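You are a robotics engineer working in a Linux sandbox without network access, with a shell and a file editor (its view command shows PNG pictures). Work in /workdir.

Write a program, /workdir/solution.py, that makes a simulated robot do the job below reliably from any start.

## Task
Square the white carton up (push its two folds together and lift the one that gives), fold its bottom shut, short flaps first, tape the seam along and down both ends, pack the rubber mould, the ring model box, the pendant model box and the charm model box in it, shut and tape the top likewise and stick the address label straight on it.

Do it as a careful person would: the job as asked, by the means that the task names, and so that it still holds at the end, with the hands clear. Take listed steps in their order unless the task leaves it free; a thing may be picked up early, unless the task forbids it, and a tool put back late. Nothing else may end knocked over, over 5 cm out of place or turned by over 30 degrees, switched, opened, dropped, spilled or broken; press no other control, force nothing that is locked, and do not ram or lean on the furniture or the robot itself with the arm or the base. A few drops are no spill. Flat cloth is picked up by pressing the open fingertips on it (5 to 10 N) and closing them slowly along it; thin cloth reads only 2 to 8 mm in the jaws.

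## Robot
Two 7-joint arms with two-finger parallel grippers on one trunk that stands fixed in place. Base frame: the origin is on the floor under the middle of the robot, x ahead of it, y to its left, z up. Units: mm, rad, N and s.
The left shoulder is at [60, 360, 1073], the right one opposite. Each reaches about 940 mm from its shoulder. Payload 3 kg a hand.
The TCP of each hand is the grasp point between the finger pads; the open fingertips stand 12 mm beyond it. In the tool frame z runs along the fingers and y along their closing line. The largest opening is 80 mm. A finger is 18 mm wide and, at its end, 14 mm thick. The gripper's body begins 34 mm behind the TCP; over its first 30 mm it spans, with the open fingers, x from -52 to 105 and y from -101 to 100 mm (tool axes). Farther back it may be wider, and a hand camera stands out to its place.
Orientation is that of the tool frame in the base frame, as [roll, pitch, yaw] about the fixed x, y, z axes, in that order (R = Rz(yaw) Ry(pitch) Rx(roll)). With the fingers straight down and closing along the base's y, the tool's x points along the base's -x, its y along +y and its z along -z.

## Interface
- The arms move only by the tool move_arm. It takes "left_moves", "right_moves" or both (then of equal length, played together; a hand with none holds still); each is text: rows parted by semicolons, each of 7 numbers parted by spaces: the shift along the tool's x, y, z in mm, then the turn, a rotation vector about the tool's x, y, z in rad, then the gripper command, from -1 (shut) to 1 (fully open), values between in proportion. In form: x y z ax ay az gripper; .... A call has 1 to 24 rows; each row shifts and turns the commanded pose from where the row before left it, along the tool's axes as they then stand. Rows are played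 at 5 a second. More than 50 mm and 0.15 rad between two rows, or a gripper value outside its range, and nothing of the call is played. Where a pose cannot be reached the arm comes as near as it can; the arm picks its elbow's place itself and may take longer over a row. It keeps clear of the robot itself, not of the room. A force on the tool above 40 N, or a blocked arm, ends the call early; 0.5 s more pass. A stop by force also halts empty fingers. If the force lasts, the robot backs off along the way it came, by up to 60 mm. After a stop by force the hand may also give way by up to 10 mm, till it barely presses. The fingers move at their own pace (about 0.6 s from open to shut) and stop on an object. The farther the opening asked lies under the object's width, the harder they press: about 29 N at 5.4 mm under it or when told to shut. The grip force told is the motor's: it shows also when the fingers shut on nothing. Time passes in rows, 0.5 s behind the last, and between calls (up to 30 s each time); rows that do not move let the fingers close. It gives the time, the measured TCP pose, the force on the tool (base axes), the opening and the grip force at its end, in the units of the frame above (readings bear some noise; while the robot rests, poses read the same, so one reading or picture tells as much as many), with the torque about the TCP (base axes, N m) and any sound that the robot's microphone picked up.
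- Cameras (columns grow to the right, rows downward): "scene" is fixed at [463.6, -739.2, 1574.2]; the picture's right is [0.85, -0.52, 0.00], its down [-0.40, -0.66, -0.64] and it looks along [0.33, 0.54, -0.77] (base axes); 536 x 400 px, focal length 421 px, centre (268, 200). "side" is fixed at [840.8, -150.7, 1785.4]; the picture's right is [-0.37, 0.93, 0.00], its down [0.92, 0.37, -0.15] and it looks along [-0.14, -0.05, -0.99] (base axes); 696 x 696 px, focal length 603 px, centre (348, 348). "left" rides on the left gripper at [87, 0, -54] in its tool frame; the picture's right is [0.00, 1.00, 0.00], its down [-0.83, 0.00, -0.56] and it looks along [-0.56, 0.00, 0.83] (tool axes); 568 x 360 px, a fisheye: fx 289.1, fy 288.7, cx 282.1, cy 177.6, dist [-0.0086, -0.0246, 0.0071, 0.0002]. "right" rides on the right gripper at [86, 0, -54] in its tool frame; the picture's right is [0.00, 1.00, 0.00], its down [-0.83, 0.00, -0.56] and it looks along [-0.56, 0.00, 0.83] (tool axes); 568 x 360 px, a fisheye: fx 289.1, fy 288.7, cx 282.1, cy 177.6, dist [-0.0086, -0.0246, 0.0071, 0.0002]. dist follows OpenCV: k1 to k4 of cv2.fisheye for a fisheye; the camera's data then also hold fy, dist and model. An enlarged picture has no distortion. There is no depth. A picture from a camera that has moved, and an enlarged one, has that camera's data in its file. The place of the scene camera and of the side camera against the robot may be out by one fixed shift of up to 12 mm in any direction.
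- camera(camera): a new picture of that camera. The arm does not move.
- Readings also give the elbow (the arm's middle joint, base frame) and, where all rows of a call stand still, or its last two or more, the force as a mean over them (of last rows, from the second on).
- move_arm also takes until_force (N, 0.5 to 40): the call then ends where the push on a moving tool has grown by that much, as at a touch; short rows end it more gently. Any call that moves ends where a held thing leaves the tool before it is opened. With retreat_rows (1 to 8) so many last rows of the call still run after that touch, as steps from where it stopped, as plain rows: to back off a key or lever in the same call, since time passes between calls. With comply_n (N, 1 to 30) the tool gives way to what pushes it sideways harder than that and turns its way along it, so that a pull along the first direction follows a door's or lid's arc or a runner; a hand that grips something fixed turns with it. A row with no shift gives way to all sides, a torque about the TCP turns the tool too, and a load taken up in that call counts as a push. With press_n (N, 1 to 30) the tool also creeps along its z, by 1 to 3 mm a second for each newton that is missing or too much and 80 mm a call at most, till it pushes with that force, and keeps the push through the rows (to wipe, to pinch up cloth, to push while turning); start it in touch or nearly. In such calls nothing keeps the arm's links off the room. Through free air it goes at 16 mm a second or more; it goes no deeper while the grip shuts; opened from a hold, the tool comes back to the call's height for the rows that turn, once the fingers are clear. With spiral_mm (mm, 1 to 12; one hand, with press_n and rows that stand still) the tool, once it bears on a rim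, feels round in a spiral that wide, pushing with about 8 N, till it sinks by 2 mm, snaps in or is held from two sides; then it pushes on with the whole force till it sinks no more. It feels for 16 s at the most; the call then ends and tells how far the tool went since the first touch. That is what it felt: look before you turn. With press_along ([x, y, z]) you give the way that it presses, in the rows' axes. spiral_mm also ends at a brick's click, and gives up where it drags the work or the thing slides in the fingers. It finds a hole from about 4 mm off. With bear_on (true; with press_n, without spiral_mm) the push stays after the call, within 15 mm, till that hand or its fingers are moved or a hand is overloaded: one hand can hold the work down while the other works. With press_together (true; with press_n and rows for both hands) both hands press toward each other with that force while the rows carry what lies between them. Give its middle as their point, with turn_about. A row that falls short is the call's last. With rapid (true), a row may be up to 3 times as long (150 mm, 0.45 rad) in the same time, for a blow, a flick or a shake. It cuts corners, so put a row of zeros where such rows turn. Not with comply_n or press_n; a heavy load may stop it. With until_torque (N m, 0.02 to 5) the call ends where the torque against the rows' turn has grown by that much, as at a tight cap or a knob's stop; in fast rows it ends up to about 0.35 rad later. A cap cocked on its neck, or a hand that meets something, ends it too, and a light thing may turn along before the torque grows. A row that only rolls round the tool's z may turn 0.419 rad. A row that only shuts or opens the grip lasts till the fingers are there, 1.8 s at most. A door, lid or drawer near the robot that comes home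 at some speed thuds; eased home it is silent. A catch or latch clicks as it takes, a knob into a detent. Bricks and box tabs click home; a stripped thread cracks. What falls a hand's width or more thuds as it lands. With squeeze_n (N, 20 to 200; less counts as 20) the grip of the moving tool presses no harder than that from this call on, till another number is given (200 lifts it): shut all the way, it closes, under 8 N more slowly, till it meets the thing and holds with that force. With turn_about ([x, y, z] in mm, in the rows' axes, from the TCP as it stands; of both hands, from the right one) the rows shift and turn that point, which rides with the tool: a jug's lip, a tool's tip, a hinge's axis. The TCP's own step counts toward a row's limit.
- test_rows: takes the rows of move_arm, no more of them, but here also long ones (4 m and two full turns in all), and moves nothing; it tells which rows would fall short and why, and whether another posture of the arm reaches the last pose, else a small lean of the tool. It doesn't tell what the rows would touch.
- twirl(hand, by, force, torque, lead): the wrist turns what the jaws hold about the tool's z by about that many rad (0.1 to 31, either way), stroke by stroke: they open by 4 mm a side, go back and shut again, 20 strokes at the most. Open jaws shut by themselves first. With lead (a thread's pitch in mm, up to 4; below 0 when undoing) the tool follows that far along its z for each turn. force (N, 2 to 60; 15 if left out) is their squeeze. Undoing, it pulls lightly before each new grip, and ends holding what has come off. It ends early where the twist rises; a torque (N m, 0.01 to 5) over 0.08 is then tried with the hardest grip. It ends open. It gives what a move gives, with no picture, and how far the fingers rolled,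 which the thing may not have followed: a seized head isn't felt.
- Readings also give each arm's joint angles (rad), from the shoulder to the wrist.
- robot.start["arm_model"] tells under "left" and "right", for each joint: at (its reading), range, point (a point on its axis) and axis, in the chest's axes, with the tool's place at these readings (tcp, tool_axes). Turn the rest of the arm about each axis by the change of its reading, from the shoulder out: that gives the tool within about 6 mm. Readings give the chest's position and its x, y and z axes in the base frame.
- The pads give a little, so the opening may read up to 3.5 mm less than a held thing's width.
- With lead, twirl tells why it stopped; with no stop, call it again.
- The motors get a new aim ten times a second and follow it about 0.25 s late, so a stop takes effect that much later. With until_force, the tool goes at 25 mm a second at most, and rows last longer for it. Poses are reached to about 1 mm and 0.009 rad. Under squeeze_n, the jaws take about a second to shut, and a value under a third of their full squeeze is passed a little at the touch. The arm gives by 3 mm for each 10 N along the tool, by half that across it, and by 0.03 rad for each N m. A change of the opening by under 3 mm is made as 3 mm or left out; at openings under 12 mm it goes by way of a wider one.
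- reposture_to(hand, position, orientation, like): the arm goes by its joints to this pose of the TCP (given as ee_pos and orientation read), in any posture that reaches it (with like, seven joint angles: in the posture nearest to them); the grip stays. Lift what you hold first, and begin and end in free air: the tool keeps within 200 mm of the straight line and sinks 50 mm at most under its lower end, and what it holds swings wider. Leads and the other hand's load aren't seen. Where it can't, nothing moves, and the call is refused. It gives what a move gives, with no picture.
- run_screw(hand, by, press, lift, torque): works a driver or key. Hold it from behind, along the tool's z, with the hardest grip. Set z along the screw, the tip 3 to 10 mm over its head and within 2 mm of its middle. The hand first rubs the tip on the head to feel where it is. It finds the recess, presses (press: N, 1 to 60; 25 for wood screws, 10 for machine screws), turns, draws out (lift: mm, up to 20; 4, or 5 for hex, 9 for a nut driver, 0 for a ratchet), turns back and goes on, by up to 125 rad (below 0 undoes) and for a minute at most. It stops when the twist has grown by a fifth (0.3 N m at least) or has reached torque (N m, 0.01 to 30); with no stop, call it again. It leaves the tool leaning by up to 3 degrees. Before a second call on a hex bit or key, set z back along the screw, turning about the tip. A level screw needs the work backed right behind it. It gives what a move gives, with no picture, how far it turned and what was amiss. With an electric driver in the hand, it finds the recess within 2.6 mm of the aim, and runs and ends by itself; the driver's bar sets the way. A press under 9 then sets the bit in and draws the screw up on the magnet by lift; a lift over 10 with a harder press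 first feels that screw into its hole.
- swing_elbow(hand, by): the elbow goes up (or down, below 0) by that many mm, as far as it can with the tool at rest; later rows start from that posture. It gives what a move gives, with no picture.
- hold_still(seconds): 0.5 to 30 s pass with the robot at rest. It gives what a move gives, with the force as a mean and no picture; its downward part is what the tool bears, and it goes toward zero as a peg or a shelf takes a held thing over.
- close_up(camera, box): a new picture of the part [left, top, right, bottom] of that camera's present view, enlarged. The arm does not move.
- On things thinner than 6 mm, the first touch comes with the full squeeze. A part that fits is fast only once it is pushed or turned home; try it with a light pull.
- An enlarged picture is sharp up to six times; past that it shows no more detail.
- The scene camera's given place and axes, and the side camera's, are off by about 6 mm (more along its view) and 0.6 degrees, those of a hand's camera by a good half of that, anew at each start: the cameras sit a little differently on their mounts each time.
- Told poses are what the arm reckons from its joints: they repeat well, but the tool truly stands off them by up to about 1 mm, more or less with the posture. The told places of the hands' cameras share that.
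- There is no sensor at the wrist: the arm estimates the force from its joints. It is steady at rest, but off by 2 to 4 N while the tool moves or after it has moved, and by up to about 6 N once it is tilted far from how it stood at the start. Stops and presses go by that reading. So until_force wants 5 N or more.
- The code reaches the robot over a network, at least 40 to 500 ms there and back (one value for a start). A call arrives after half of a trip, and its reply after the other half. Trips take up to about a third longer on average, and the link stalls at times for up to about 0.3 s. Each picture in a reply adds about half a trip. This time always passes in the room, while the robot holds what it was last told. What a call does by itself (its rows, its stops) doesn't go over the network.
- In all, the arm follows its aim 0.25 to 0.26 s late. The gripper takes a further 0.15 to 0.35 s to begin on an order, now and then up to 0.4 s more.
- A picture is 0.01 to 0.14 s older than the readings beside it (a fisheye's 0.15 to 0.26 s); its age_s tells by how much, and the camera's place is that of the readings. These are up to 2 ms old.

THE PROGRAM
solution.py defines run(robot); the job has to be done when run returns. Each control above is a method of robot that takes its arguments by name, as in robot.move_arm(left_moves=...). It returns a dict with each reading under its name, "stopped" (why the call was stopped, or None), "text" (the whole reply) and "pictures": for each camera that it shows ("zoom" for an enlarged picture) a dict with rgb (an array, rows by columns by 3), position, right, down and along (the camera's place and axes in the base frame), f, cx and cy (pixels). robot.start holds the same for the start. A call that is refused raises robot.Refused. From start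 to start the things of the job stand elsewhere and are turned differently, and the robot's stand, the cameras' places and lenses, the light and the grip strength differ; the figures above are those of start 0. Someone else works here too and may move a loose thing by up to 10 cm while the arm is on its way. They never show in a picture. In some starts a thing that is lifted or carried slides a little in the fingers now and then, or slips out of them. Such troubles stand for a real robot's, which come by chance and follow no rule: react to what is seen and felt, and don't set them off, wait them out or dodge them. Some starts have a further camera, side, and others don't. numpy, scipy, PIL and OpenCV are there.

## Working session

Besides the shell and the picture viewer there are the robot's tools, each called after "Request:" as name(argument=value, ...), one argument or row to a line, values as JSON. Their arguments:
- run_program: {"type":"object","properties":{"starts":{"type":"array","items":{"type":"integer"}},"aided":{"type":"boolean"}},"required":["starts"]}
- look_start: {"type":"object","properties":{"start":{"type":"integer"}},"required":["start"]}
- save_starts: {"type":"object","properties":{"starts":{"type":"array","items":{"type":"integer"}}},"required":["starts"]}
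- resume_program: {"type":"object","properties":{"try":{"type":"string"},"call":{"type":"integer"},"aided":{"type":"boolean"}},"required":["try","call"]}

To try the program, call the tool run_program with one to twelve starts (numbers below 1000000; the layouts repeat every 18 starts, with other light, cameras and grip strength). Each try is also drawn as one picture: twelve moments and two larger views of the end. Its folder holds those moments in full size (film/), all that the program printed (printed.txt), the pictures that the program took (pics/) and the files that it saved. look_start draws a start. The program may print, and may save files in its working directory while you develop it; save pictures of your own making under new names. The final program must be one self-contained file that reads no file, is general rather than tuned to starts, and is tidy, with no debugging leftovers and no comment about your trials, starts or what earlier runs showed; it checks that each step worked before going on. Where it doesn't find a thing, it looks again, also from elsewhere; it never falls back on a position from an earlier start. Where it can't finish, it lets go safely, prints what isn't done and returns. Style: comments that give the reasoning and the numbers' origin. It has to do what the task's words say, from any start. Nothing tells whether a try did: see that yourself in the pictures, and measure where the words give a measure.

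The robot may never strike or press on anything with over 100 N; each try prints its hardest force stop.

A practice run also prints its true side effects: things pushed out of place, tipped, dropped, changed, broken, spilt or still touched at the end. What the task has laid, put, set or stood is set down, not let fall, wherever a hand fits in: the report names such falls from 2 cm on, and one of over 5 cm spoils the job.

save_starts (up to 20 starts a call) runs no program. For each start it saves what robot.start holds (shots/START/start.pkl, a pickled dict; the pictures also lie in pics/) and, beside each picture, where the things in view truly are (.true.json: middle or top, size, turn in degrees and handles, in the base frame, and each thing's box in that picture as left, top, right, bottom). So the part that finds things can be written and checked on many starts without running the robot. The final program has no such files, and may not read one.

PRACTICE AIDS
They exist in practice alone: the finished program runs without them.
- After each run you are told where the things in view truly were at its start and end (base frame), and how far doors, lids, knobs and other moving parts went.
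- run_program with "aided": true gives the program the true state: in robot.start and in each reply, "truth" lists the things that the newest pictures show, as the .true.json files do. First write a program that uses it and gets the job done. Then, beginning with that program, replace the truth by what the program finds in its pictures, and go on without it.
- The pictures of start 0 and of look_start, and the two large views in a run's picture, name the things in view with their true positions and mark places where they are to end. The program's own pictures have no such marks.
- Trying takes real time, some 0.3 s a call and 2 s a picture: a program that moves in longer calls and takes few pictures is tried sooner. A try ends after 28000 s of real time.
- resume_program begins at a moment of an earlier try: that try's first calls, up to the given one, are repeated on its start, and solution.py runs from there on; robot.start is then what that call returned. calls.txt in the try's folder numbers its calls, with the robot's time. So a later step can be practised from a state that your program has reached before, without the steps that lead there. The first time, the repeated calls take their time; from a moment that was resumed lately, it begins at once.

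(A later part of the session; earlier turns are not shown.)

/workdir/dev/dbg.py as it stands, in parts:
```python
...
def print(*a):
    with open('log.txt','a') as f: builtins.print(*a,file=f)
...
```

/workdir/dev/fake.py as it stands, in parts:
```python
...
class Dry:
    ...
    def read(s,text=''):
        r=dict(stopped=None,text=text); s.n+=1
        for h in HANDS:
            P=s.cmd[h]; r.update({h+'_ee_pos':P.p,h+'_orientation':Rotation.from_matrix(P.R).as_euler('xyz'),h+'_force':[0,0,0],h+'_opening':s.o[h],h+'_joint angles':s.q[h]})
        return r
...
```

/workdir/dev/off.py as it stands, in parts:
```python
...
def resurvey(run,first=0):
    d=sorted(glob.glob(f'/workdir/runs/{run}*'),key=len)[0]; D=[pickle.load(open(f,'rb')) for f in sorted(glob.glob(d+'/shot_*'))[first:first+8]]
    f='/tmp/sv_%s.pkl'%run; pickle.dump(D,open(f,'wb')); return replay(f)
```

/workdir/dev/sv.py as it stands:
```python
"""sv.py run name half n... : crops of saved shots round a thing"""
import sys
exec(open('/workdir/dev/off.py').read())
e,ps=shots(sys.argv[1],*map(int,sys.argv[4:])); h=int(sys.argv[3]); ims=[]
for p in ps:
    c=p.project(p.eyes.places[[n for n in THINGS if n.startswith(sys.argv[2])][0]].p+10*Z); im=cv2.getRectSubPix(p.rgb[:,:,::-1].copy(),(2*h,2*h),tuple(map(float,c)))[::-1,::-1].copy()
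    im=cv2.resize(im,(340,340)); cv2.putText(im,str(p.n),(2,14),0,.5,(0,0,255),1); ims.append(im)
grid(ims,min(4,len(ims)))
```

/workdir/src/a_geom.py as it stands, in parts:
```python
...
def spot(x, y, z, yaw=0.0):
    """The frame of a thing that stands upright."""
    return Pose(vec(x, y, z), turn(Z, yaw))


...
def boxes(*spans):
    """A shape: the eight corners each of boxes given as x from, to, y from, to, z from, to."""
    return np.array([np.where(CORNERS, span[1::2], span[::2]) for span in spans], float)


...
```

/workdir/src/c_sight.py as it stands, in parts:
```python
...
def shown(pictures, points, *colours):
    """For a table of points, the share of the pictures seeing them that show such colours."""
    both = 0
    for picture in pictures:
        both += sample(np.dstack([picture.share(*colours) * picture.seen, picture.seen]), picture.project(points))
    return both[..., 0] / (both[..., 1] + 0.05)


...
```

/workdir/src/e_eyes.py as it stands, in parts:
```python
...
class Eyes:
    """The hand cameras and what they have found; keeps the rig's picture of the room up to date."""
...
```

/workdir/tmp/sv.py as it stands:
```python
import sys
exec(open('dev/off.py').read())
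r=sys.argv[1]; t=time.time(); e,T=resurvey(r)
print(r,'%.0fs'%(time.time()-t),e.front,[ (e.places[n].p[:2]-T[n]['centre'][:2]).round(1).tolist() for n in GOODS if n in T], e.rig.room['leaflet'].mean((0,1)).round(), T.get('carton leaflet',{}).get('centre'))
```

View /workdir/tmp/m.png

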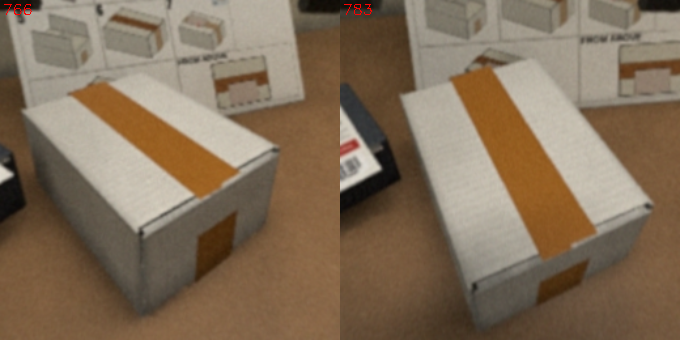

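```bash
cd /workdir; grep -h -B1 '^start aim' runs/09[1-4]*/log.txt | grep -v '^--' | paste - - | cut -c1-170; ls runs/094_start13 | tr '\n' ' ' | cut -c1-1500; cat runs/094_start13/printed.txt | tail
```

```text
   heard rip	start aim [83. -0. 13.] dev [ 7.7  0.  -3.5] sw 21 F [ 6.5  0.8 -3.6] o25.2 L [-5.  2. 14.]
   heard rip, snap, rip	start aim [83. -0. 13.] dev [ 7.1  0.6 -1.2] sw 21 F [ 6.8  1.6 -4. ] o25.2 L [-4.  3. 15.]
   heard rip	start aim [83. -0. 13.] dev [10.7 -0.4 -4.4] sw 20 F [10.8  2.8 -6.2] o24.8 L [-7.  2. 13.]
   heard rip	start aim [83. -0. 13.] dev [10.4 -1.5 -3.7] sw 20 F [10.5  3.6 -3.5] o24.8 L [-6.  1. 13.]
   heard rip	start aim [83. -0. 13.] dev [10.9 -0.9 -5. ] sw 20 F [10.4  3.7 -3. ] o24.5 L [-7.  1. 13.]
   heard rip	start aim [83. -0. 13.] dev [ 5.   0.7 -1.4] sw 22 F [ 7.8 -1.8 -1.7] o25.8 L [-3.  1. 12.]
   heard rip, snap, rip	start aim [83. -0. 13.] dev [ 5.4  0.7 -2.6] sw 21 F [ 9.  -1.  -2.6] o25.6 L [-2.  1. 13.]
   heard rip	start aim [83.  0. 13.] dev [ 5.6  0.2 -2.6] sw 21 F [ 3.   5.5 -6.5] o26.0 L [-2.  3. 10.]
   heard rip, snap, rip	start aim [83. -0. 13.] dev [ 5.9  0.5 -1.7] sw 22 F [ 8.2  4.5 -3.9] o26.0 L [ 0. -1. 12.]
   heard rip	start aim [83. -0. 13.] dev [ 4.5 -0.7 -1.1] sw 22 F [3.6 0.5 0.2] o25.8 L [-1.  0. 12.]
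   heard rip	start aim [83. -0. 13.] dev [ 5.5 -0.6 -0.3] sw 22 F [ 2.9 -1.4  0.1] o26.0 L [-1.  1. 14.]
   heard rip, snap, rip	start aim [83. -0. 13.] dev [ 5.1 -0.4 -2.3] sw 22 F [ 5.6 -2.5  1.9] o26.0 L [-0.  2. 13.]
   heard rip	start aim [83.  0. 13.] dev [ 7.9 -2.1 -3.8] sw 21 F [ 9.6 -0.1 -7.3] o25.4 L [-3.  2. 12.]
   heard rip, snap, rip	start aim [83. -0. 13.] dev [ 8.6  0.4 -2.6] sw 21 F [ 8.3  1.7 -7. ] o25.1 L [-1. -0. 11.]
   heard rip	start aim [83.  0. 13.] dev [ 7.7 -1.3 -3.2] sw 21 F [ 6.2 -1.2 -5.6] o25.2 L [-1.  2. 15.]
   heard rip, snap, rip	start aim [83. -0. 13.] dev [ 8.6  0.4 -3. ] sw 21 F [ 5.9 -1.  -4.5] o25.2 L [ 1.  2. 17.]
   heard rip	start aim [83. -0. 13.] dev [ 7.5 -1.4 -3.1] sw 21 F [ 3.3 -3.2 -3.6] o25.5 L [-4. -3. 13.]
   heard rip, snap, rip	start aim [83. -0. 13.] dev [ 5.5 -1.  -1.3] sw 22 F [ 0.7 -2.3 -3. ] o25.5 L [-3.  2. 17.]
   heard rip	start aim [83.  0. 13.] dev [10.1 -0.9 -3.9] sw 20 F [10.7  2.8 -4.1] o24.8 L [-6.  2. 15.]
   heard rip, snap, rip	start aim [83. -0. 13.] dev [10.4 -1.6 -4.3] sw 21 F [ 9.1  5.1 -5.7] o24.8 L [-5.  0. 14.]
   heard rip	start aim [83. -0. 13.] dev [ 9.6 -2.  -4.6] sw 21 F [15.4  1.5 -3.2] o24.8 L [-4.  1. 13.]
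   heard rip, snap, rip	start aim [83. -0. 13.] dev [10.   0.8 -3.5] sw 20 F [15.1  1.7 -3. ] o24.8 L [-4. -1. 12.]
   heard rip	start aim [83. -0. 13.] dev [ 6.  -1.  -2.6] sw 22 F [ 4.   0.5 -3.3] o25.8 L [ 0. -1. 16.]
   heard rip, snap, rip	start aim [83.  0. 13.] dev [ 4.7  0.6 -1.9] sw 22 F [ 4.   1.2 -3.7] o26.0 L [-1.  0. 14.]
   heard rip	start aim [83.  0. 13.] dev [ 7.6 -0.7 -2.5] sw 21 F [ 7.2 -0.9 -4.1] o25.2 L [-4. -1. 14.]
   heard rip, snap, rip	start aim [83. -0. 13.] dev [ 5.7  1.4 -2.3] sw 21 F [ 7.8 -1.8 -4.1] o25.6 L [-2.  3. 12.]
   heard rip	start aim [83. -0. 13.] dev [10.6 -0.7 -2.8] sw 20 F [ 6.7 -4.  -5.4] o24.6 L [-3. -1. 17.]
calls.txt ck_01.pkl ck_02.pkl ck_03.pkl ck_04.pkl ck_05.pkl ck_06.pkl ck_07.pkl ck_08.pkl ck_09.pkl ck_10.pkl ck_11.pkl film film.png log.txt pics printed.txt shot_0006.pkl shot_0010.pkl shot_0014.pkl shot_0019.pkl shot_0025.pkl shot_0029.pkl shot_0034.pkl shot_0038.pkl shot_0050.pkl shot_0062.pkl shot_0066.pkl shot_0079.pkl shot_0088.pkl shot_0095.pkl shot_0098.pkl shot_0105.pkl shot_0115.pkl shot_0116.pkl shot_0132.pkl shot_0136.pkl shot_0152.pkl shot_0157.pkl shot_0176.pkl shot_0180.pkl shot_0183.pkl shot_0187.pkl shot_0191.pkl shot_0194.pkl shot_0197.pkl shot_0200.pkl shot_0203.pkl shot_0209.pkl shot_0218.pkl shot_0229.pkl shot_0230.pkl shot_0241.pkl shot_0242.pkl shot_0257.pkl shot_0258.pkl shot_0267.pkl shot_0268.pkl shot_0276.pkl shot_0286.pkl shot_0289.pkl shot_0304.pkl shot_0333.pkl shot_0337.pkl shot_0341.pkl shot_0345.pkl shot_0348.pkl shot_0351.pkl shot_0354.pkl shot_0357.pkl shot_0360.pkl shot_0365.pkl shot_0373.pkl shot_0379.pkl shot_0398.pkl shot_0404.pkl shot_0407.pkl shot_0410.pkl shot_0414.pkl shot_0417.pkl shot_0420.pkl shot_0423.pkl shot_0426.pkl shot_0431.pkl shot_0439.pkl shot_0447.pkl shot_0459.pkl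 shot_0470.pkl shot_0480.pkl shot_0494.pkl shot_0503.pkl shot_0516.pkl shot_0526.pkl shot_0534.pkl shot_0551.pkl shot_0556.pkl shot_0564.pkl shot_0578.pkl shot_0583.pkl shot_0592.pkl shot_0615.pkl shot_0618.pkl shot_0621.pkl shot_0625.pkl shot_0632.pkl shot_0640.pkl shot_0649.pkl shot_0650.pkl shot_0661.pkl shot_0662.pkl shot_0673.pkl shot_0674.pkl shot_0689.p
```

```bash
cd /workdir; for s in 091_start15 094_start23 094_start13; do echo "# $s"; awk '/^draw aim \[-100/{p=1} /see gun/{p=0} p' runs/$s/log.txt | grep -v 'INHAND\|see carton' | cut -c1-120; done; ls runs/094_start13/film runs/094_start13/*.png; sed -n '725,765p' runs/094_start13/calls.txt | cut -c1-130
```

```text
# 091_start15
draw aim [-100.   -0.    9.] dev [-0.7  1.7  3.9] sw -15 F [-0.   0.6  6.5] o22.1 L [-1.  0.  1.]
   heard rip
draw aim [-122.   -0.  -10.] dev [-2.7  2.7  0.9] sw -69 F [-0.1  1.3 -2.4] o22.1 L [-3.  1. 15.]
bear aim [-117.   -0.  -10.] dev [-5.9  2.8 -2.3] sw -69 F [-6.5  0.1 -1.9] o22.1 L [-0.  1. 15.]
   heard rip
draw aim [-111.   -0.  -58.] dev [-5.8  3.  -3.1] sw -69 F [-6.5  1.1 -2.5] o22.1 L [ 5.  2. 14.]
draw aim [-117.   -0.  -58.] dev [-1.7  3.3  1.6] sw -45 F [-2.4  1.3 -3.2] o22.1 L [ 1. -1. 14.]
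draw aim [-117.   -0.  -58.] dev [-2.6  3.3  0.8] sw -40 F [-1.6  1.7 -3.4] o22.1 L [ 1. -1. 15.]
draw aim [-117.   -0.  -58.] dev [-2.1  3.2  1.1] sw -38 F [-2.   1.3 -4.8] o22.1 L [ 1. -1. 14.]
draw aim [-118.   -0.  -58.] dev [-4.3  3.1  0.1] sw -34 F [-4.5  0.4 -2.8] o22.1 L [ 1. -1. 14.]
draw aim [-121.   -0.  -58.] dev [-2.8  3.   0.7] sw -33 F [-2.3  0.6 -4.6] o22.1 L [ 1. -1. 14.]
draw aim [-124.   -0.  -58.] dev [-3.3  3.1  0.2] sw -33 F [-0.1  1.4 -3.6] o22.1 L [ 1. -1. 14.]
   heard snap
draw aim [-141.   -0.   70.] dev [-0.6  2.2  0.9] sw -20 F [-0.7  0.3 -3.8] o22.1 L [ 3. -1. 13.]
draw aim [-100.   -0.    9.] dev [-1.   2.7  5.1] sw -15 F [-0.3  1.5  7.4] o22.1 L [ 1. -1.  1.]
   heard rip
draw aim [-122.    0.  -10.] dev [-3.1  2.3  2.2] sw -69 F [-0.8  1.5 -2.6] o22.1 L [-1. -2. 14.]
bear aim [-118.    0.  -10.] dev [-6.2  3.3 -0.6] sw -69 F [-7.1  1.6 -2.9] o22.1 L [ 0. -1. 15.]
   heard rip, snap, rip
draw aim [-112.    0.  -58.] dev [-8.9  4.4 -2.7] sw -68 F [-9.2  1.8 -1.7] o22.1 L [ 4. -3. 13.]
draw aim [-118.    0.  -58.] dev [-2.1  2.8  2.1] sw -45 F [-0.9  1.6 -3.3] o22.4 L [ 3. -2. 12.]
draw aim [-118.   -0.  -58.] dev [-2.7  2.9  2.2] sw -40 F [-1.8  1.4 -3.7] o22.4 L [ 1. -1. 14.]
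draw aim [-118.    0.  -58.] dev [-3.3  3.9  2.2] sw -37 F [-2.7  2.  -2.7] o22.4 L [ 2. -1. 13.]
draw aim [-119.    0.  -58.] dev [-5.8  4.1  2.1] sw -34 F [-7.7  1.7 -1.7] o22.4 L [ 3. -1. 13.]
draw aim [-122.    0.  -58.] dev [-3.3  4.3  2.5] sw -34 F [-4.2  1.4 -3. ] o22.4 L [ 2. -1. 14.]
draw aim [-125.    0.  -58.] dev [-3.1  3.7  2.4] sw -34 F [-1.2  1.7 -4.6] o22.4 L [ 3. -2. 13.]
   heard snap
draw aim [-142.    0.   70.] dev [-1.7  3.   2.7] sw -20 F [-1.   1.3 -4.1] o22.4 L [ 1.  0. 15.]
# 094_start23
draw aim [-100.   -0.    9.] dev [2.2 0.9 4.7] sw -16 F [ 1.1  0.4 14.1] o22.1 L [-0. -1. -1.]
draw aim [-122.   -0.  -10.] dev [-1.7  0.2 -0.3] sw -69 F [-0.9  0.9 -0.9] o22.4 L [-3.  0. 11.]
   heard rip
   heard rip
bear aim [-111.   -0.  -10.] dev [-4.1 -0.2 -2.2] sw -69 F [-5.2  1.2 -1.1] o23.0 L [ 1. -2. 11.]
   heard rip
draw aim [-105.   -0.  -58.] dev [-3.8  1.7 -2.6] sw -69 F [-4.8  0.3 -1. ] o24.1 L [ 2. -1. 11.]
draw aim [-111.   -0.  -58.] dev [-1.3  0.7  0.1] sw -45 F [-1.2  0.8 -1.4] o24.4 L [ 1. -1. 11.]
draw aim [-111.   -0.  -58.] dev [-2.   1.4 -1.1] sw -41 F [-1.6 -0.1 -2.1] o24.4 L [ 1. -0. 11.]
draw aim [-111.   -0.  -58.] dev [-5.1  1.  -0.3] sw -37 F [-5.7  0.2  0.1] o24.1 L [ 2. -1. 10.]
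draw aim [-112.   -0.  -58.] dev [-6.4  2.3  0.4] sw -34 F [-10.2  -0.2   5.8] o24.1 L [ 3. -0. 10.]
draw aim [-115.   -0.  -58.] dev [-4.   1.5  0.4] sw -33 F [-5.4  1.6  1.9] o24.1 L [ 2. -1. 10.]
draw aim [-118.   -0.  -58.] dev [-1.4 -0.3  0.1] sw -34 F [-2.1  0.5 -1.6] o24.1 L [ 2. -1. 11.]
   heard snap
draw aim [-135.   -0.   70.] dev [-0.   0.6 -0.4] sw -20 F [-1.4  0.6 -2.5] o22.7 L [ 3.  0. 10.]
draw aim [-100.   -0.    9.] dev [0.7 2.3 5.9] sw -15 F [ 1.7  0.5 10. ] o22.1 L [ 1. -0.  0.]
   heard rip
draw aim [-121.    1.  -10.] dev [-1.8  1.3  0.9] sw -70 F [-1.2 -0.6 -2.7] o22.4 L [-2. -0. 13.]
   heard rip
bear aim [-112.    1.  -10.] dev [-5.6  2.9 -0.9] sw -69 F [-6.1 -0.2 -2.4] o22.7 L [-1. -1. 12.]
   heard rip, snap, rip
draw aim [-106.    1.  -58.] dev [-5.5  2.6 -2.1] sw -69 F [-5.3  0.9 -1.4] o24.1 L [-1. -2. 12.]
draw aim [-112.    1.  -58.] dev [-1.6  3.1  1.5] sw -45 F [ 0.5 -0.4 -2.5] o24.1 L [-1. -1. 12.]
draw aim [-112.    1.  -58.] dev [-2.1  2.1  0.9] sw -41 F [-1.7  1.4 -2.6] o24.1 L [-1. -1. 12.]
draw aim [-112.    1.  -58.] dev [-5.4  3.6  1.4] sw -37 F [-6.6  1.4  0.8] o24.1 L [-0. -1. 12.]
draw aim [-113.    1.  -58.] dev [-7.1  3.7  1.1] sw -34 F [-8.3  1.7  3.5] o24.1 L [ 0. -1. 11.]
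draw aim [-116.    1.  -58.] dev [-4.5  4.3  1.6] sw -33 F [-4.7  1.2  0.3] o24.1 L [-0. -1. 11.]
draw aim [-119.    1.  -58.] dev [-1.4  2.1  1.2] sw -34 F [-0.2  1.2 -2.2] o24.1 L [ 0. -2. 11.]
   heard snap
draw aim [-136.    1.   70.] dev [-0.9  2.3  0.7] sw -20 F [-0.3  1.7 -2.7] o22.7 L [-1. -1. 12.]
# 094_start13
draw aim [-100.    0.   11.] dev [4.6 0.3 4.6] sw -16 F [ 0.2 -0.4  8.7] o22.0 L [3. 2. 3.]
   heard rip
draw aim [-123.    0.   -9.] dev [-1.3 -0.7 -0.5] sw -69 F [-1.3 -1.4 -3.5] o22.0 L [ 1.  3. 16.]
bear aim [-119.    0.   -9.] dev [-4.4  0.8 -2.1] sw -69 F [-7.1 -1.4 -3.9] o22.0 L [ 3.  4. 15.]
   heard rip
draw aim [-113.    0.  -57.] dev [-6.   1.8 -4.1] sw -68 F [-9.1 -0.6 -5. ] o22.4 L [ 6.  4. 15.]
draw aim [-118.    0.  -57.] dev [ 0.8 -0.4  1.7] sw -45 F [-1.  -1.6 -6.5] o22.4 L [ 5.  3. 14.]
draw aim [-118.    0.  -57.] dev [ 0.1 -0.   1. ] sw -41 F [-1.7 -1.1 -5.3] o22.4 L [ 4.  4. 15.]
draw aim [-118.    0.  -57.] dev [-1.7  1.1  0.3] sw -38 F [-4.4 -0.9 -4.4] o22.4 L [ 5.  4. 15.]
draw aim [-119.    0.  -57.] dev [-4.7  2.  -0.3] sw -34 F [-8.9 -1.4 -1.6] o22.4 L [ 5.  4. 14.]
draw aim [-122.    0.  -57.] dev [-2.1  0.5  0.2] sw -34 F [-5.8 -0.8 -3.9] o22.4 L [ 5.  3. 14.]
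draw aim [-125.    0.  -57.] dev [ 0.6 -0.3  1. ] sw -34 F [-1.8 -0.8 -6.1] o22.4 L [ 4.  4. 14.]
   heard snap
draw aim [-142.    1.   72.] dev [0.  0.3 1. ] sw -20 F [-1.6 -1.5 -4. ] o22.0 L [ 2.  3. 14.]
draw aim [-100.    0.   11.] dev [5.6 1.6 4.7] sw -17 F [ 0.5 -1.  16.2] o22.0 L [1. 2. 1.]
draw aim [-123.    3.   -9.] dev [0.8 3.1 9.2] sw -72 F [-10.6  -0.1   7.3] o22.4 L [ 1.  3. 16.]
bear aim [-119.    3.   -9.] dev [-1.9  3.   8.2] sw -72 F [-17.4  -1.6   9.2] o22.4 L [ 8.  2. 13.]
draw aim [-113.    3.  -57.] dev [ 0.3  3.2 11. ] sw -73 F [-15.6  -0.1   7.9] o28.2 L [ 8.  4. 12.]
draw aim [-118.    3.  -57.] dev [ 5.1 -1.4  8.6] sw -48 F [-11.2  -1.4  11.8] o30.2 L [ 7.  4. 12.]
draw aim [-118.    3.  -57.] dev [ 8.  -3.4 12.3] sw -45 F [-15.8  -2.3  20.7] o29.6 L [ 7.  5. 12.]
   heard snap
draw aim [-118.    3.  -57.] dev [-0.6  2.8 -2.1] sw -38 F [-1.7 -2.  -4.7] o22.0 L [ 5.  6. 11.]
draw aim [-142.    3.   72.] dev [-0.7  1.9 -1.8] sw -20 F [-3.  -1.8 -5.3] o22.0 L [ 4.  5. 11.]
runs/094_start13/film.png
runs/094_start13/v01_fail.png
runs/094_start13/v02_fail.png
runs/094_start13/v03_fail.png

runs/094_start13/film:
00_0s.png
01_34s.png
02_117s.png
03_165s.png
04_233s.png
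05_392s.png
06_539s.png
07_827s.png
08_971s.png
09_1147s.png
10_1394s.png
11_1416s.png
725 1311.6 s move_arm
726 1314.2 s move_arm
727 1317.5 s move_arm
728 1318.4 s move_arm
729 1321.1 s move_arm
730 1324.9 s move_arm
731 1329.2 s move_arm
732 1334.6 s move_arm
733 1337.7 s move_arm
734 1337.8 s camera
735 1340.1 s move_arm
736 1341.2 s move_arm
737 1342.2 s move_arm
738 1343.1 s move_arm
739 1348.5 s move_arm
740 1351.0 s move_arm
741 1351.8 s move_arm
742 1352.7 s move_arm
743 1353.5 s move_arm
744 1354.4 s move_arm
745 1356.4 s move_arm
746 1359.5 s move_arm
747 1360.6 s move_arm
748 1361.6 s move_arm
749 1364.9 s move_arm
750 1366.9 s move_arm
751 1368.7 s reposture_to
752 1370.2 s reposture_to
753 1371.7 s reposture_to
754 1373.2 s reposture_to
755 1374.1 s move_arm
756 1375.3 s move_arm
757 1380.6 s move_arm
758 1381.9 s move_arm
759 1382.9 s move_arm
760 1384.5 s move_arm
761 1384.6 s camera
762 1386.5 s reposture_to
763 1388.0 s reposture_to
764 1389.6 s reposture_to
765 1390.5 s move_arm
```

```bash
cd /workdir; python3 - <<'P'
import cv2,pickle,numpy as np,glob
d='runs/094_start13/'
ims=[]
for n in (734,761,766):
    s=pickle.load(open(d+'shot_%04d.pkl'%n,'rb')); ims.append(s['rgb'][::-1,::-1,::-1])
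im=cv2.imread(d+'v01_fail.png'); ims.append(cv2.resize(im,(568,360)))
cv2.imwrite('tmp/m.png',np.vstack([np.hstack(ims[:2]),np.hstack(ims[2:])]))
s=pickle.load(open(d+'shot_0766.pkl','rb'))
for t in s['truth']: print(str(t)[:300])
P
```

```text
{'name': 'white carton', 'centre': [704.0, -142.0, 790.0], 'size': [210.0, 96.0, 4.0], 'yaw': -165.0, 'tilt': 90, 'foot_top_z': [742.0, 838.0]}
{'name': 'rubber mould', 'centre': [672.0, -29.0, 754.0], 'size': [48.0, 66.0, 21.0], 'yaw': -166.0, 'tilt': 0, 'foot_top_z': [743.0, 765.0]}
{'name': 'white carton inside', 'top': [683.0, -68.0, 748.0], 'size': [198.0, 138.0], 'yaw': -165.0}
{'name': 'ring model box', 'centre': [691.0, -113.0, 761.0], 'size': [52.0, 52.0, 36.0], 'yaw': -74.0, 'tilt': 0, 'foot_top_z': [743.0, 779.0]}
{'name': 'pendant model box', 'centre': [671.0, -37.0, 779.0], 'size': [70.0, 48.0, 30.0], 'yaw': 107.0, 'tilt': 0, 'foot_top_z': [764.0, 795.0]}
{'name': 'charm model box', 'centre': [689.0, -107.0, 794.0], 'size': [60.0, 45.0, 30.0], 'yaw': 105.0, 'tilt': 0, 'foot_top_z': [779.0, 809.0]}
{'name': 'address label', 'centre': [719.0, 113.0, 815.0], 'size': [76.0, 114.0, 0.0], 'yaw': -61.0, 'tilt': 0, 'foot_top_z': [814.0, 816.0]}
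{'name': 'red tape gun', 'centre': [682.0, -518.0, 769.0], 'size': [307.0, 125.0, 58.0], 'yaw': -8.0, 'tilt': 0, 'foot_top_z': [740.0, 798.0], 'handles': [[587.0, -521.0, 769.0]]}
{'name': 'white carton right top flap', 'centre': [616.0, -86.0, 834.0], 'handles': [[644.0, -78.0, 834.0]], 'moves': 'turns', 'axis': [-0.28, 0.96, 0.0], 'pivot': [579.0, -97.0, 834.0], 'now': 90.0, 'shut_open': [90.0, 0.0]}
{'name': 'white carton back top flap', 'centre': [670.0, -32.0, 838.0], 'handles': [[678.0, -61.0, 838.0]], 'moves': 'turns', 'axis': [0.96, 0.26, 0.0], 'pivot': [660.0, 5.0, 838.0], 'now': 90.3, 'shut_open': [90.0, 0.0]}
{'name': 'white carton right wall', 'centre': [579.0, -97.0, 790.0], 'moves': 'turns', 'axis': [0.0, 0.0, -1.0], 'pivot': [602.0, -169.0, 790.0], 'now': 88.9, 'shut_open': [90.0, 0.0]}
{'name': 'white carton back wall', 'centre': [660.0, 5.0, 790.0], 'moves': 'turns', 'axis': [0.0, 0.0, -1.0], 'pivot': [560.0, -25.0, 790.0], 'now': 91.1, 'shut_open': [90.0, 0.0]}
{'name': 'white carton front top flap', 'centre': [693.0, -106.0, 838.0], 'handles': [[686.0, -77.0, 838.0]], 'moves': 'turns', 'axis': [-0.96, -0.26, 0.0], 'pivot': [704.0, -142.0, 838.0], 'now': 90.3, 'shut_open': [90.0, 0.0]}
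{'name': 'white carton right bottom flap', 'centre': [616.0, -86.0, 745.0], 'handles': [[651.0, -101.0, 745.0]], 'moves': 'turns', 'axis': [0.28, -0.96, 0.0], 'pivot': [579.0, -97.0, 746.0], 'now': 89.7, 'shut_open': [90.0, 0.0]}
{'name': 'white carton left top flap', 'centre': [748.0, -51.0, 834.0], 'handles': [[720.0, -60.0, 834.0]], 'moves': 'turns', 'axis': [0.28, -0.96, 0.0], 'pivot': [785.0, -40.0, 834.0], 'now': 90.0, 'shut_open': [90.0, 0.0]}
{'name': 'white carton back bottom flap', 'centre': [670.0, -32.0, 742.0], 'handles': [[645.0, -70.0, 742.0]], 'moves': 'turns', 'axis': [-0.96, -0.26, 0.0], 'pivot': [660.0, 5.0, 742.0], 'now': 90.0, 'shut_open': [90.0, 0.0]}
```

View /workdir/tmp/m.png

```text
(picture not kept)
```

```bash
cd /workdir; grep '^==\|see carton\|site' runs/094_start9/log.txt | sed -n '/^== 5/,/^== 10/p' | cut -c1-190; for d in runs/09[14]*; do echo $d $(sed -n '/^== 10/,/^== 11/p' $d/log.txt | grep 'see carton' | sed -n '3,4p' | sed 's/.*sk\([0-9.]*\) \(\[[^]]*\]\) TRUE.*sk/\1 \2 /' | sed 's/[Kflr]b90//g'); done
```

```text
== 5 turn the carton over #451 t=880
  see carton #501 [ 463.9 -140.6  789.5] 11.2 moved 1.7 0.3 q97/1 sk90.9 [-2. -1.  1.  5.] TRUE [ 465.5 -140.   790. ] y-169.0 sk[88.6] Kb90 Kt-1 fb90 ft6 rb90 
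== 6 pack the rubber mould #501 t=978
  see carton #504 [ 464.5 -140.2  789.5] 10.9 moved 0.7 0.3 q97/1 sk91.1 [-1. -0.  0.  5.] TRUE [ 465.2 -140.2  790. ] y-169.0 sk[88.6] Kb90 Kt-1 ft6 rb90 
  site [ 465. -140.  790.] -12  [0.25 0.25 0.04 0.  ] 3s
  see carton #529 [ 466.  -140.4  789.5] 11.2 moved 1.5 0.4 q93/1 sk91.1 [-1. -2. -0.  5.] TRUE [ 465.2 -140.2  790. ] y-169.0 sk[88.6] Kt-1 fb90 ft6 rb90 
  see carton #537 [ 466.  -134.6  789.5] -11.5 moved 5.5 0.5 q97/1 sk90.8 [ 0. -2. -1.  3.] TRUE [ 465.2 -134.5  790. ] y168.0 sk[88.6] Kt-1 fb90 ft3 rb90 
  see carton #552 [ 466.4 -132.8  789.5] -11.5 moved 1.8 0.1 q86/1 sk92.2 [ 2. -2. -1.  2.] TRUE [ 465.2 -134.5  790. ] y168.0 sk[88.6] Kb90 Kt-1 ft3 lb90 
== 7 pack the ring model box #566 t=1081
  see carton #606 [ 463.9 -136.6  789.5] -12.0 moved 4.5 0.4 q97/1 sk92.2 [-1. -1.  1.  2.] TRUE [ 464.2 -135.8  790. ] y168.0 sk[88.6] Kb90 Kt-1 fb90 ft3 
  see carton #614 [ 463.6 -141.   789.5] -12.1 moved 4.4 0.1 q97/1 sk92.1 [-1. -2.  1.  2.] TRUE [ 463.5 -140.2  790. ] y168.0 sk[88.6] Kb90 Kt-1 fb90 ft3 
== 8 pack the pendant model box #630 t=1196
  see carton #644 [ 463.3 -137.4  789.5] -11.7 moved 3.7 0.4 q97/1 sk92.0 [ 1. -2. -0.  1.] TRUE [ 463.2 -138.8  790. ] y168.0 sk[88.6] Kb90 Kt-1 ft3 lb90 
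== 9 pack the charm model box #658 t=1246
  see carton #671 [ 461.9 -142.4  789.5] -11.6 moved 5.2 0.1 q89/1 sk90.2 [-1. -2. -0.  1.] TRUE [ 462.5 -141.5  790. ] y168.0 sk[88.6] Kt-2 fb90 ft3 lb90 
== 10 fold the top shut #693 t=1309
runs/091_start12
runs/091_start13
runs/091_start14
runs/091_start15 91.6 [ 1. -3. 4. 2.] [88.8] Kt-1 90.9 [-1. 0. 1. 0.] [88.8] Kt-1
runs/091_start16
runs/091_start17 91.8 [ 1. -3. -2. 2.] [88.3] Kt-1 rt-1 91.0 [ 1. -0. -2. -0.] [88.3] Kt-1 rt-1
runs/091_start19
runs/091_start22 91.5 [-1. -2. 4. -0.] [89.1] Kt-1 90.8 [-0. -1. -1. -1.] [89.1] Kt-1
runs/091_start23
runs/091_start24 91.8 [ 1. -3. 2. 1.] [88.3] Kt-1 91.2 [-1. -1. -0. -1.] [88.3] Kt-1
runs/091_start8
runs/091_start9
runs/094_start12 91.3 [ 2. -1. 2. 1.] [88.1] 91.4 [-1. 0. 1. -1.] [88.1]
runs/094_start13 91.1 [ 2. -1. 3. 1.] [88.3] Kt-1 rt-2 91.4 [ 2. 0. -2. -1.] [88.3] Kt-1 rt-2
runs/094_start14 91.0 [-3. -1. 4. -1.] [88.7] 91.2 [-2. 0. -2. -0.] [88.7]
runs/094_start16 91.9 [ 0. -2. 4. 1.] [88.8] Kt-1 lt-1 90.9 [-1. -0. -0. -1.] [88.8] Kt-1 lt-1
runs/094_start19 93.1 [-0. -3. 6. 1.] [89.0] Kt-1 rt-2 90.2 [ 1. -0. -1. -0.] [89.0] Kt-1 rt-2
runs/094_start23 97.2 [ 7. -1. 1. 1.] [88.2] Kt-1 lt-2 91.5 [-1. -1. -0. -1.] [88.2] Kt-1 lt-2
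runs/094_start8 92.3 [ 1. -2. -2. 1.] [88.0] Kt-1 lt-1 rt-2 91.9 [-1. 0. -1. -1.] [88.0] Kt-1 lt-1 rt-2
runs/094_start9 91.2 [ 1. -2. -2. 3.] [88.6] Kt-1 ft3 91.3 [-1. 0. -0. 3.] [88.6] Kt-1 ft3
```

```bash
cd /workdir; sed -n '/^== 1 /,/^== 6/p' runs/094_start9/log.txt | grep '^==\|see carton\|site\|^sq\|cradle\|lock\|rolled\|slid\|^f40\|^f95\|^hold\|STOP' | sed 's/moved.*TRUE//' | cut -c1-170
```

```text
== 1 square the carton up #42 t=75
  site [465. -80. 740.] -102  [0.23 0.25 0.16 0.  ] 70s
  see carton #104 [ 494.7 -324.   739.8] -87.9 moved 2.1 0.1 q87/1 
  see carton #112 [467.3 -84.3 739.8] -100.2 moved 4.9 1.8 q95/1 
  see carton #123 [466.3 -84.9 739.8] -100.0 moved 1.1 0.2 q92/1 
sq66 t=267 l p[490.2  42.8 768.4] F[ 3.5 12.7  5.3] o49.6 | r p[ 437.5 -251.3  888.5] F[ -1.1 -12.4   2.6] o50.0
sq90 t=270 l p[490.6  53.2 768.3] F[1.6 3.3 0.6] o49.6 | r p[ 446.8 -199.   902.1] F[-0.4 -4.3  1.1] o50.1
cradle t=275 l p[490.4  53.7 767.8] F[ 1.6  2.5 -0.9] o49.6 | r p[ 446.5 -201.3  888.6] F[ 0.8  0.2 24. ] o50.0
  see carton #139 [464.9 -96.8 818.3] -99.6  [464.  -96.2 817.5] y-100.0 sk[99.3]  
  see carton #143 [ 462.6 -109.6  818.3] -99.3  [ 461.5 -108.5  818.8] y-100.0 sk[89.8]  
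lock t=311 l p[424.3 -43.1 836. ] F[-1.7  1.2  1.6] o0.0 | r p[ 441.9 -225.8  889.6] F[-0.6 -0.7 25. ] o49.8
  see carton #159 [ 462.9 -108.1  818.3] -99.2  [ 461.5 -107.5  818.5] y-99.0 sk[89.3] lb55 
  see carton #164 [ 462.1 -110.9  818.3] -99.3  [ 460.5 -110.5  818.8] y-99.0 sk[86.7] lb55 
== 2 stand the carton bottom up #164 t=333
rolled t=364 l p[534.3   0.4 874.3] F[ 2.2  9.9 -2.6] o40.0 | r p[ 495.7 -237.7  873.4] F[  2.1 -14.3  -4.5] o40.0
  see carton #187 [ 464.  -107.6  863.8] -99.1  [ 464.2 -107.2  864. ] y-99.0 sk[85.8] fb-2 lb55 
== 3 fold the bottom shut #187 t=377
  see carton #190 [ 464.8 -107.1  863.8] -99.1  [ 464.2 -107.2  864. ] y-99.0 sk[85.8] fb-2 lb55 
  site [530.  40. 864.] 4  [ 0.25  0.25  0.1  80.  ] 277s
  see carton #234 [ 464.3 -107.4  863.8] -98.8  [ 464.2 -107.2  864. ] y-99.0 sk[85.8] fb-2 lb55 
  see carton #243 [528.   32.5 863.8] 4.6  [529.5  35.  864. ] y4.0 sk[86.0] fb-1 lb55 
  see carton #255 [529.   34.9 863.8] 4.3  [529.5  35.  864. ] y4.0 sk[86.0] fb-1 lb55 
  see carton #267 [531.3  30.9 863.8] 2.9  [531.8  30.5 864. ] y3.0 sk[86.2] Kb-2 fb-1 ft1 lb56 rb54 
hold t=535 r p[531.8  -9.  910.1] F[-0.9  0.1  7.6] o79.9
f40 t=543 l p[529.9  66.6 977.1] F[0.6 1.2 3.7] o69.6
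f95 t=550 l p[530.4  44.  928.3] F[ 1.3 -0.6 10.6] o69.4
  see carton #283 [542.4  23.8 863.8] 3.5  [542.5  25.  864. ] y4.0 sk[87.4] Kb44 Kt1 fb-1 ft1 lb84 rb89 
f40 t=568 r p[545.6 -10.1 983. ] F[-0.4 -1.8  6.8] o70.0
f95 t=571 r p[543.1  14.9 928. ] F[-2.7 -1.1  9.3] o70.0
  see carton #293 [541.7  17.7 863.8] 4.1  [541.5  18.5 864. ] y4.0 sk[88.4] Kb39 fb45 ft2 lb88 rb88 
== 4 tape the bottom #293 t=578
  see carton #298 [542.1  19.2 863.8] 4.0  [541.5  18.5 864. ] y4.0 sk[88.4] Kb39 fb45 lb88 rb88 
  site [515.  40. 864.] 8  [ 0.25  0.25  0.04 80.  ] 63s
  see carton #327 [542.1  18.9 863.8] 3.9  [541.5  18.5 864. ] y4.0 sk[88.4] Kb39 fb45 lb88 rb88 
  see carton #337 [513.3  38.8 863.8] 7.5  [513.5  38.5 864. ] y7.0 sk[88.7] Kb50 Kt1 fb51 lb88 rb88 
  see carton #355 [514.1  37.8 863.8] 7.5  [513.5  38.5 864. ] y7.0 sk[88.7] Kb50 fb51 lb88 rb88 
hold t=711 l p[452.2  27.9 927.2] F[ 0.6 -2.  15.1] o68.7
slid t=726 l p[529.1  37.1 927.1] F[-6.3 -2.  18.6] o68.7 | r p[ 710.6   66.6 1094.3] F[-0.1 -3.2 -4.5] o22.0
  see carton #371 [591.6  46.7 863.8] 7.6  [590.2  48.2 864. ] y7.0 sk[88.6] Kb90 fb90 lb90 rb90 
  see carton #403 [595.6  49.6 863.8] 9.2  [594.5  49.5 864. ] y9.0 sk[88.6] Kb90 fb90 lb90 rb90 
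  see carton #408 [594.9  49.9 863.8] 8.9  [594.5  49.5 864. ] y9.0 sk[88.6] Kb90 fb90 lb90 rb90 
  site [ 465. -140.  864.] 12  [0.25 0.25 0.06 0.  ] 12s
  see carton #435 [595.2  49.9 863.8] 8.8  [594.5  49.5 864. ] y9.0 sk[88.6] Kb90 fb90 lb90 rb90 
  see carton #445 [ 466.9 -139.1  863.8] 11.5  [ 464.5 -139.5  864. ] y12.0 sk[88.6] Kb90 Kt-1 fb90 ft5 lb90 rb90 
  see carton #451 [ 465.6 -140.6  863.8] 11.6  [ 464.5 -139.5  864. ] y12.0 sk[88.6] Kb90 fb90 lb90 rb90 
== 5 turn the carton over #451 t=880
rolled t=959 l p[447.6 -52.6 802. ] F[-1.6 11.3  3.3] o40.5 | r p[ 484.7 -231.3  801.8] F[  2.9 -16.8  -0.4] o39.8
  see carton #501 [ 463.9 -140.6  789.5] 11.2  [ 465.5 -140.   790. ] y-169.0 sk[88.6] Kb90 Kt-1 fb90 ft6 rb90 
== 6 pack the rubber mould #501 t=978
```

```bash
cd /workdir; export OMP_NUM_THREADS=1; python3 dev/sv.py 094_start16 feeder 110 811 850 865; for d in runs/09[14]* runs/08*; do [ -f $d/log.txt ] && echo $d $(grep 'see feeder' $d/log.txt | tail -1 | cut -c1-60); done | grep feeder | sort -t_ -k2 -u
```

```text
runs/080_start0 see feeder #671 [807.6 -33.3 739.5] -8.1 moved 2.6 0.6 q91
runs/085_start10 see feeder #773 [668.3 -13.7 739.9] 19.3 moved 3.5 0.1 q91
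runs/085_start11 see feeder #839 [778.1 48.6 739.9] 6.7 moved 1.9 0.1 q91/
runs/094_start12 see feeder #791 [689.1 96.2 739.5] -6.2 moved 1.7 0.4 q89
runs/094_start13 see feeder #780 [719.1 114. 740.1] 29.2 moved 0.3 0.1 q93
runs/094_start14 see feeder #897 [728.8 73.2 739.8] -12.4 moved 1.2 0.4 q9
runs/091_start15 see feeder #904 [859. 30.8 739.9] 3.1 moved 2.7 0.0 q90/
runs/085_start16 see feeder #257 [744.5 156.1 739.5] -5.5 moved 0.2 0.1 q92
runs/091_start16 see feeder #427 [744.1 156.9 739.9] -5.6 moved 0.1 0.1 q92
runs/094_start16 see feeder #865 [744.3 156.3 739.9] 174.4 moved 0.5 0.1 q9
runs/091_start17 see feeder #873 [777.3 150. 739.8] 3.7 moved 1.0 0.1 q92/
runs/087_start18 see feeder #840 [805.4 -33.6 740.1] -8.2 moved 0.8 0.1 q91
runs/089_start19 see feeder #547 [750.1 8.8 739.6] -8.7 moved 0.4 0.1 q92
runs/087_start19 see feeder #582 [751.3 8. 739.9] -8.8 moved 0.2 0.1 q92
runs/094_start19 see feeder #827 [752.4 8. 739.8] -8.4 moved 3.0 0.4 q90
runs/085_start2 see feeder #785 [701.1 171.9 739.9] 7.1 moved 0.6 0.1 q91/
runs/087_start21 see feeder #884 [640.9 -6.9 740.1] -12.9 moved 1.2 0.4 q9
runs/089_start22 see feeder #148 [655.1 209.9 739.9] -24.9 moved 1.6 0.2 q9
runs/087_start22 see feeder #509 [655.2 210.6 739.7] -25.0 moved 1.1 0.2 q9
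runs/091_start22 see feeder #803 [656.2 210.3 739.7] -25.0 moved 0.1 0.1 q9
runs/089_start23 see feeder #177 [781. 71.9 739.8] 8.2 moved 0.8 0.0 q93/
runs/087_start23 see feeder #186 [780.6 70.6 739.7] 8.2 moved 1.4 0.1 q93/
runs/091_start23 see feeder #660 [780.8 71.2 739.9] 8.2 moved 0.4 0.0 q92/
runs/094_start23 see feeder #902 [780.9 70.1 739.8] 8.3 moved 0.8 0.1 q90/
runs/089_start24 see feeder #190 [730.5 44.5 740. ] -9.0 moved 0.6 0.2 q92
runs/087_start24 see feeder #543 [731.3 44.9 740. ] -9.0 moved 0.2 0.1 q91
runs/091_start24 see feeder #866 [731.6 45.4 740.3] -8.7 moved 1.5 0.2 q91
runs/087_start25 see feeder #169 [894.9 -77.1 739.3] -18.3 moved 0.3 0.0 q9
runs/089_start25 see feeder #843 [897.5 -79.5 739.3] -18.4 moved 4.6 0.1 q9
runs/089_start8 see feeder #341 [700.9 -20.7 746.9] -21.1 moved 2.8 0.4 q9
runs/094_start8 see feeder #917 [702.3 -21. 740. ] -21.0 moved 0.6 0.3 q9
runs/089_start9 see feeder #203 [ 682.8 -120.2 747.5] 152.5 moved 0.5 0.0
runs/091_start9 see feeder #361 [ 681.9 -118.5 740.2] -27.2 moved 0.7 0.1
runs/094_start9 see feeder #789 [ 682.1 -118.4 739.8] -27.3 moved 0.7 0.1
```

View /workdir/tmp/m.png

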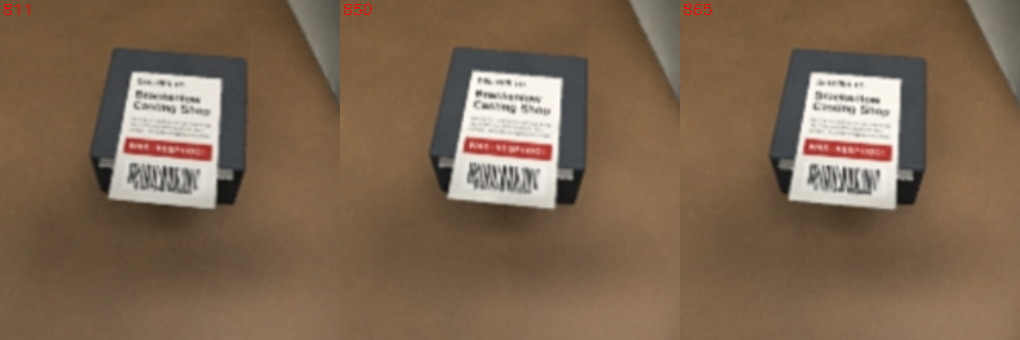

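```bash
cd /workdir; export OMP_NUM_THREADS=1; grep 'see feeder\|^==' runs/094_start16/log.txt | head -12| cut -c1-100;  grep 'see feeder\|^==' runs/089_start9/log.txt | head -12| cut -c1-100; cat > /tmp/f.py <<'P'
exec(open('dev/off.py').read())
_f=Eyes.facing
def facing(name,guess,pics):
    r=_f(name,guess,pics)
    if name=='feeder':
        for pose in (guess,guess@spot(0,0,0,180)):
            print('  facing',pose.p,round(pose.yaw),shown(pics,pose@boxes((65,78,-45,45,74,75)),'dark').mean(),shown(pics,pose@boxes((-17,-10,-28,28,74,75)),'red').mean())
    return r
Eyes.facing=staticmethod(facing)
for r in ('094_start16','089_start9'):
    e,T=resurvey(r); print(r,e.places['feeder'].p,e.places['feeder'].yaw)
P
python3 /tmp/f.py
```

```text
== 0 find the things #0 t=0
== 1 square the carton up #42 t=70
== 2 stand the carton bottom up #105 t=190
== 3 fold the bottom shut #127 t=230
  see feeder #138 [744.5 156.6 739.9] 174.5 moved 1.1 0.5 q92/1 
== 4 tape the bottom #215 t=396
  see feeder #292 [744.5 156.3 739.9] 174.4 moved 0.4 0.1 q91/1 
== 5 turn the carton over #345 t=617
== 6 pack the rubber mould #372 t=673
  see feeder #381 [744.  155.8 739.9] 174.2 moved 0.6 0.2 q91/1 
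== 7 pack the ring model box #468 t=826
== 8 pack the pendant model box #535 t=952
== 0 find the things #0 t=0
== 1 square the carton up #42 t=73
  see feeder #165 [ 682.4 -120.6  747.5] 152.5 moved 2.5 0.2 q92/1 
  see feeder #203 [ 682.8 -120.2  747.5] 152.5 moved 0.5 0.0 q92/1 
  facing [745.   157.5  741.27] 174 0.04960688 0.0
  facing [745.   157.5  741.27] -6 0.89170504 0.7767159
094_start16 [743.54 156.96 740.  ] -5.1510004035137325
  facing [ 682.5  -117.5   739.79] 150 0.0970945 0.0
  facing [ 682.5  -117.5   739.79] -30 0.92783993 0.765438
089_start9 [ 681.71 -118.2   740.  ] -27.17348025904338
```

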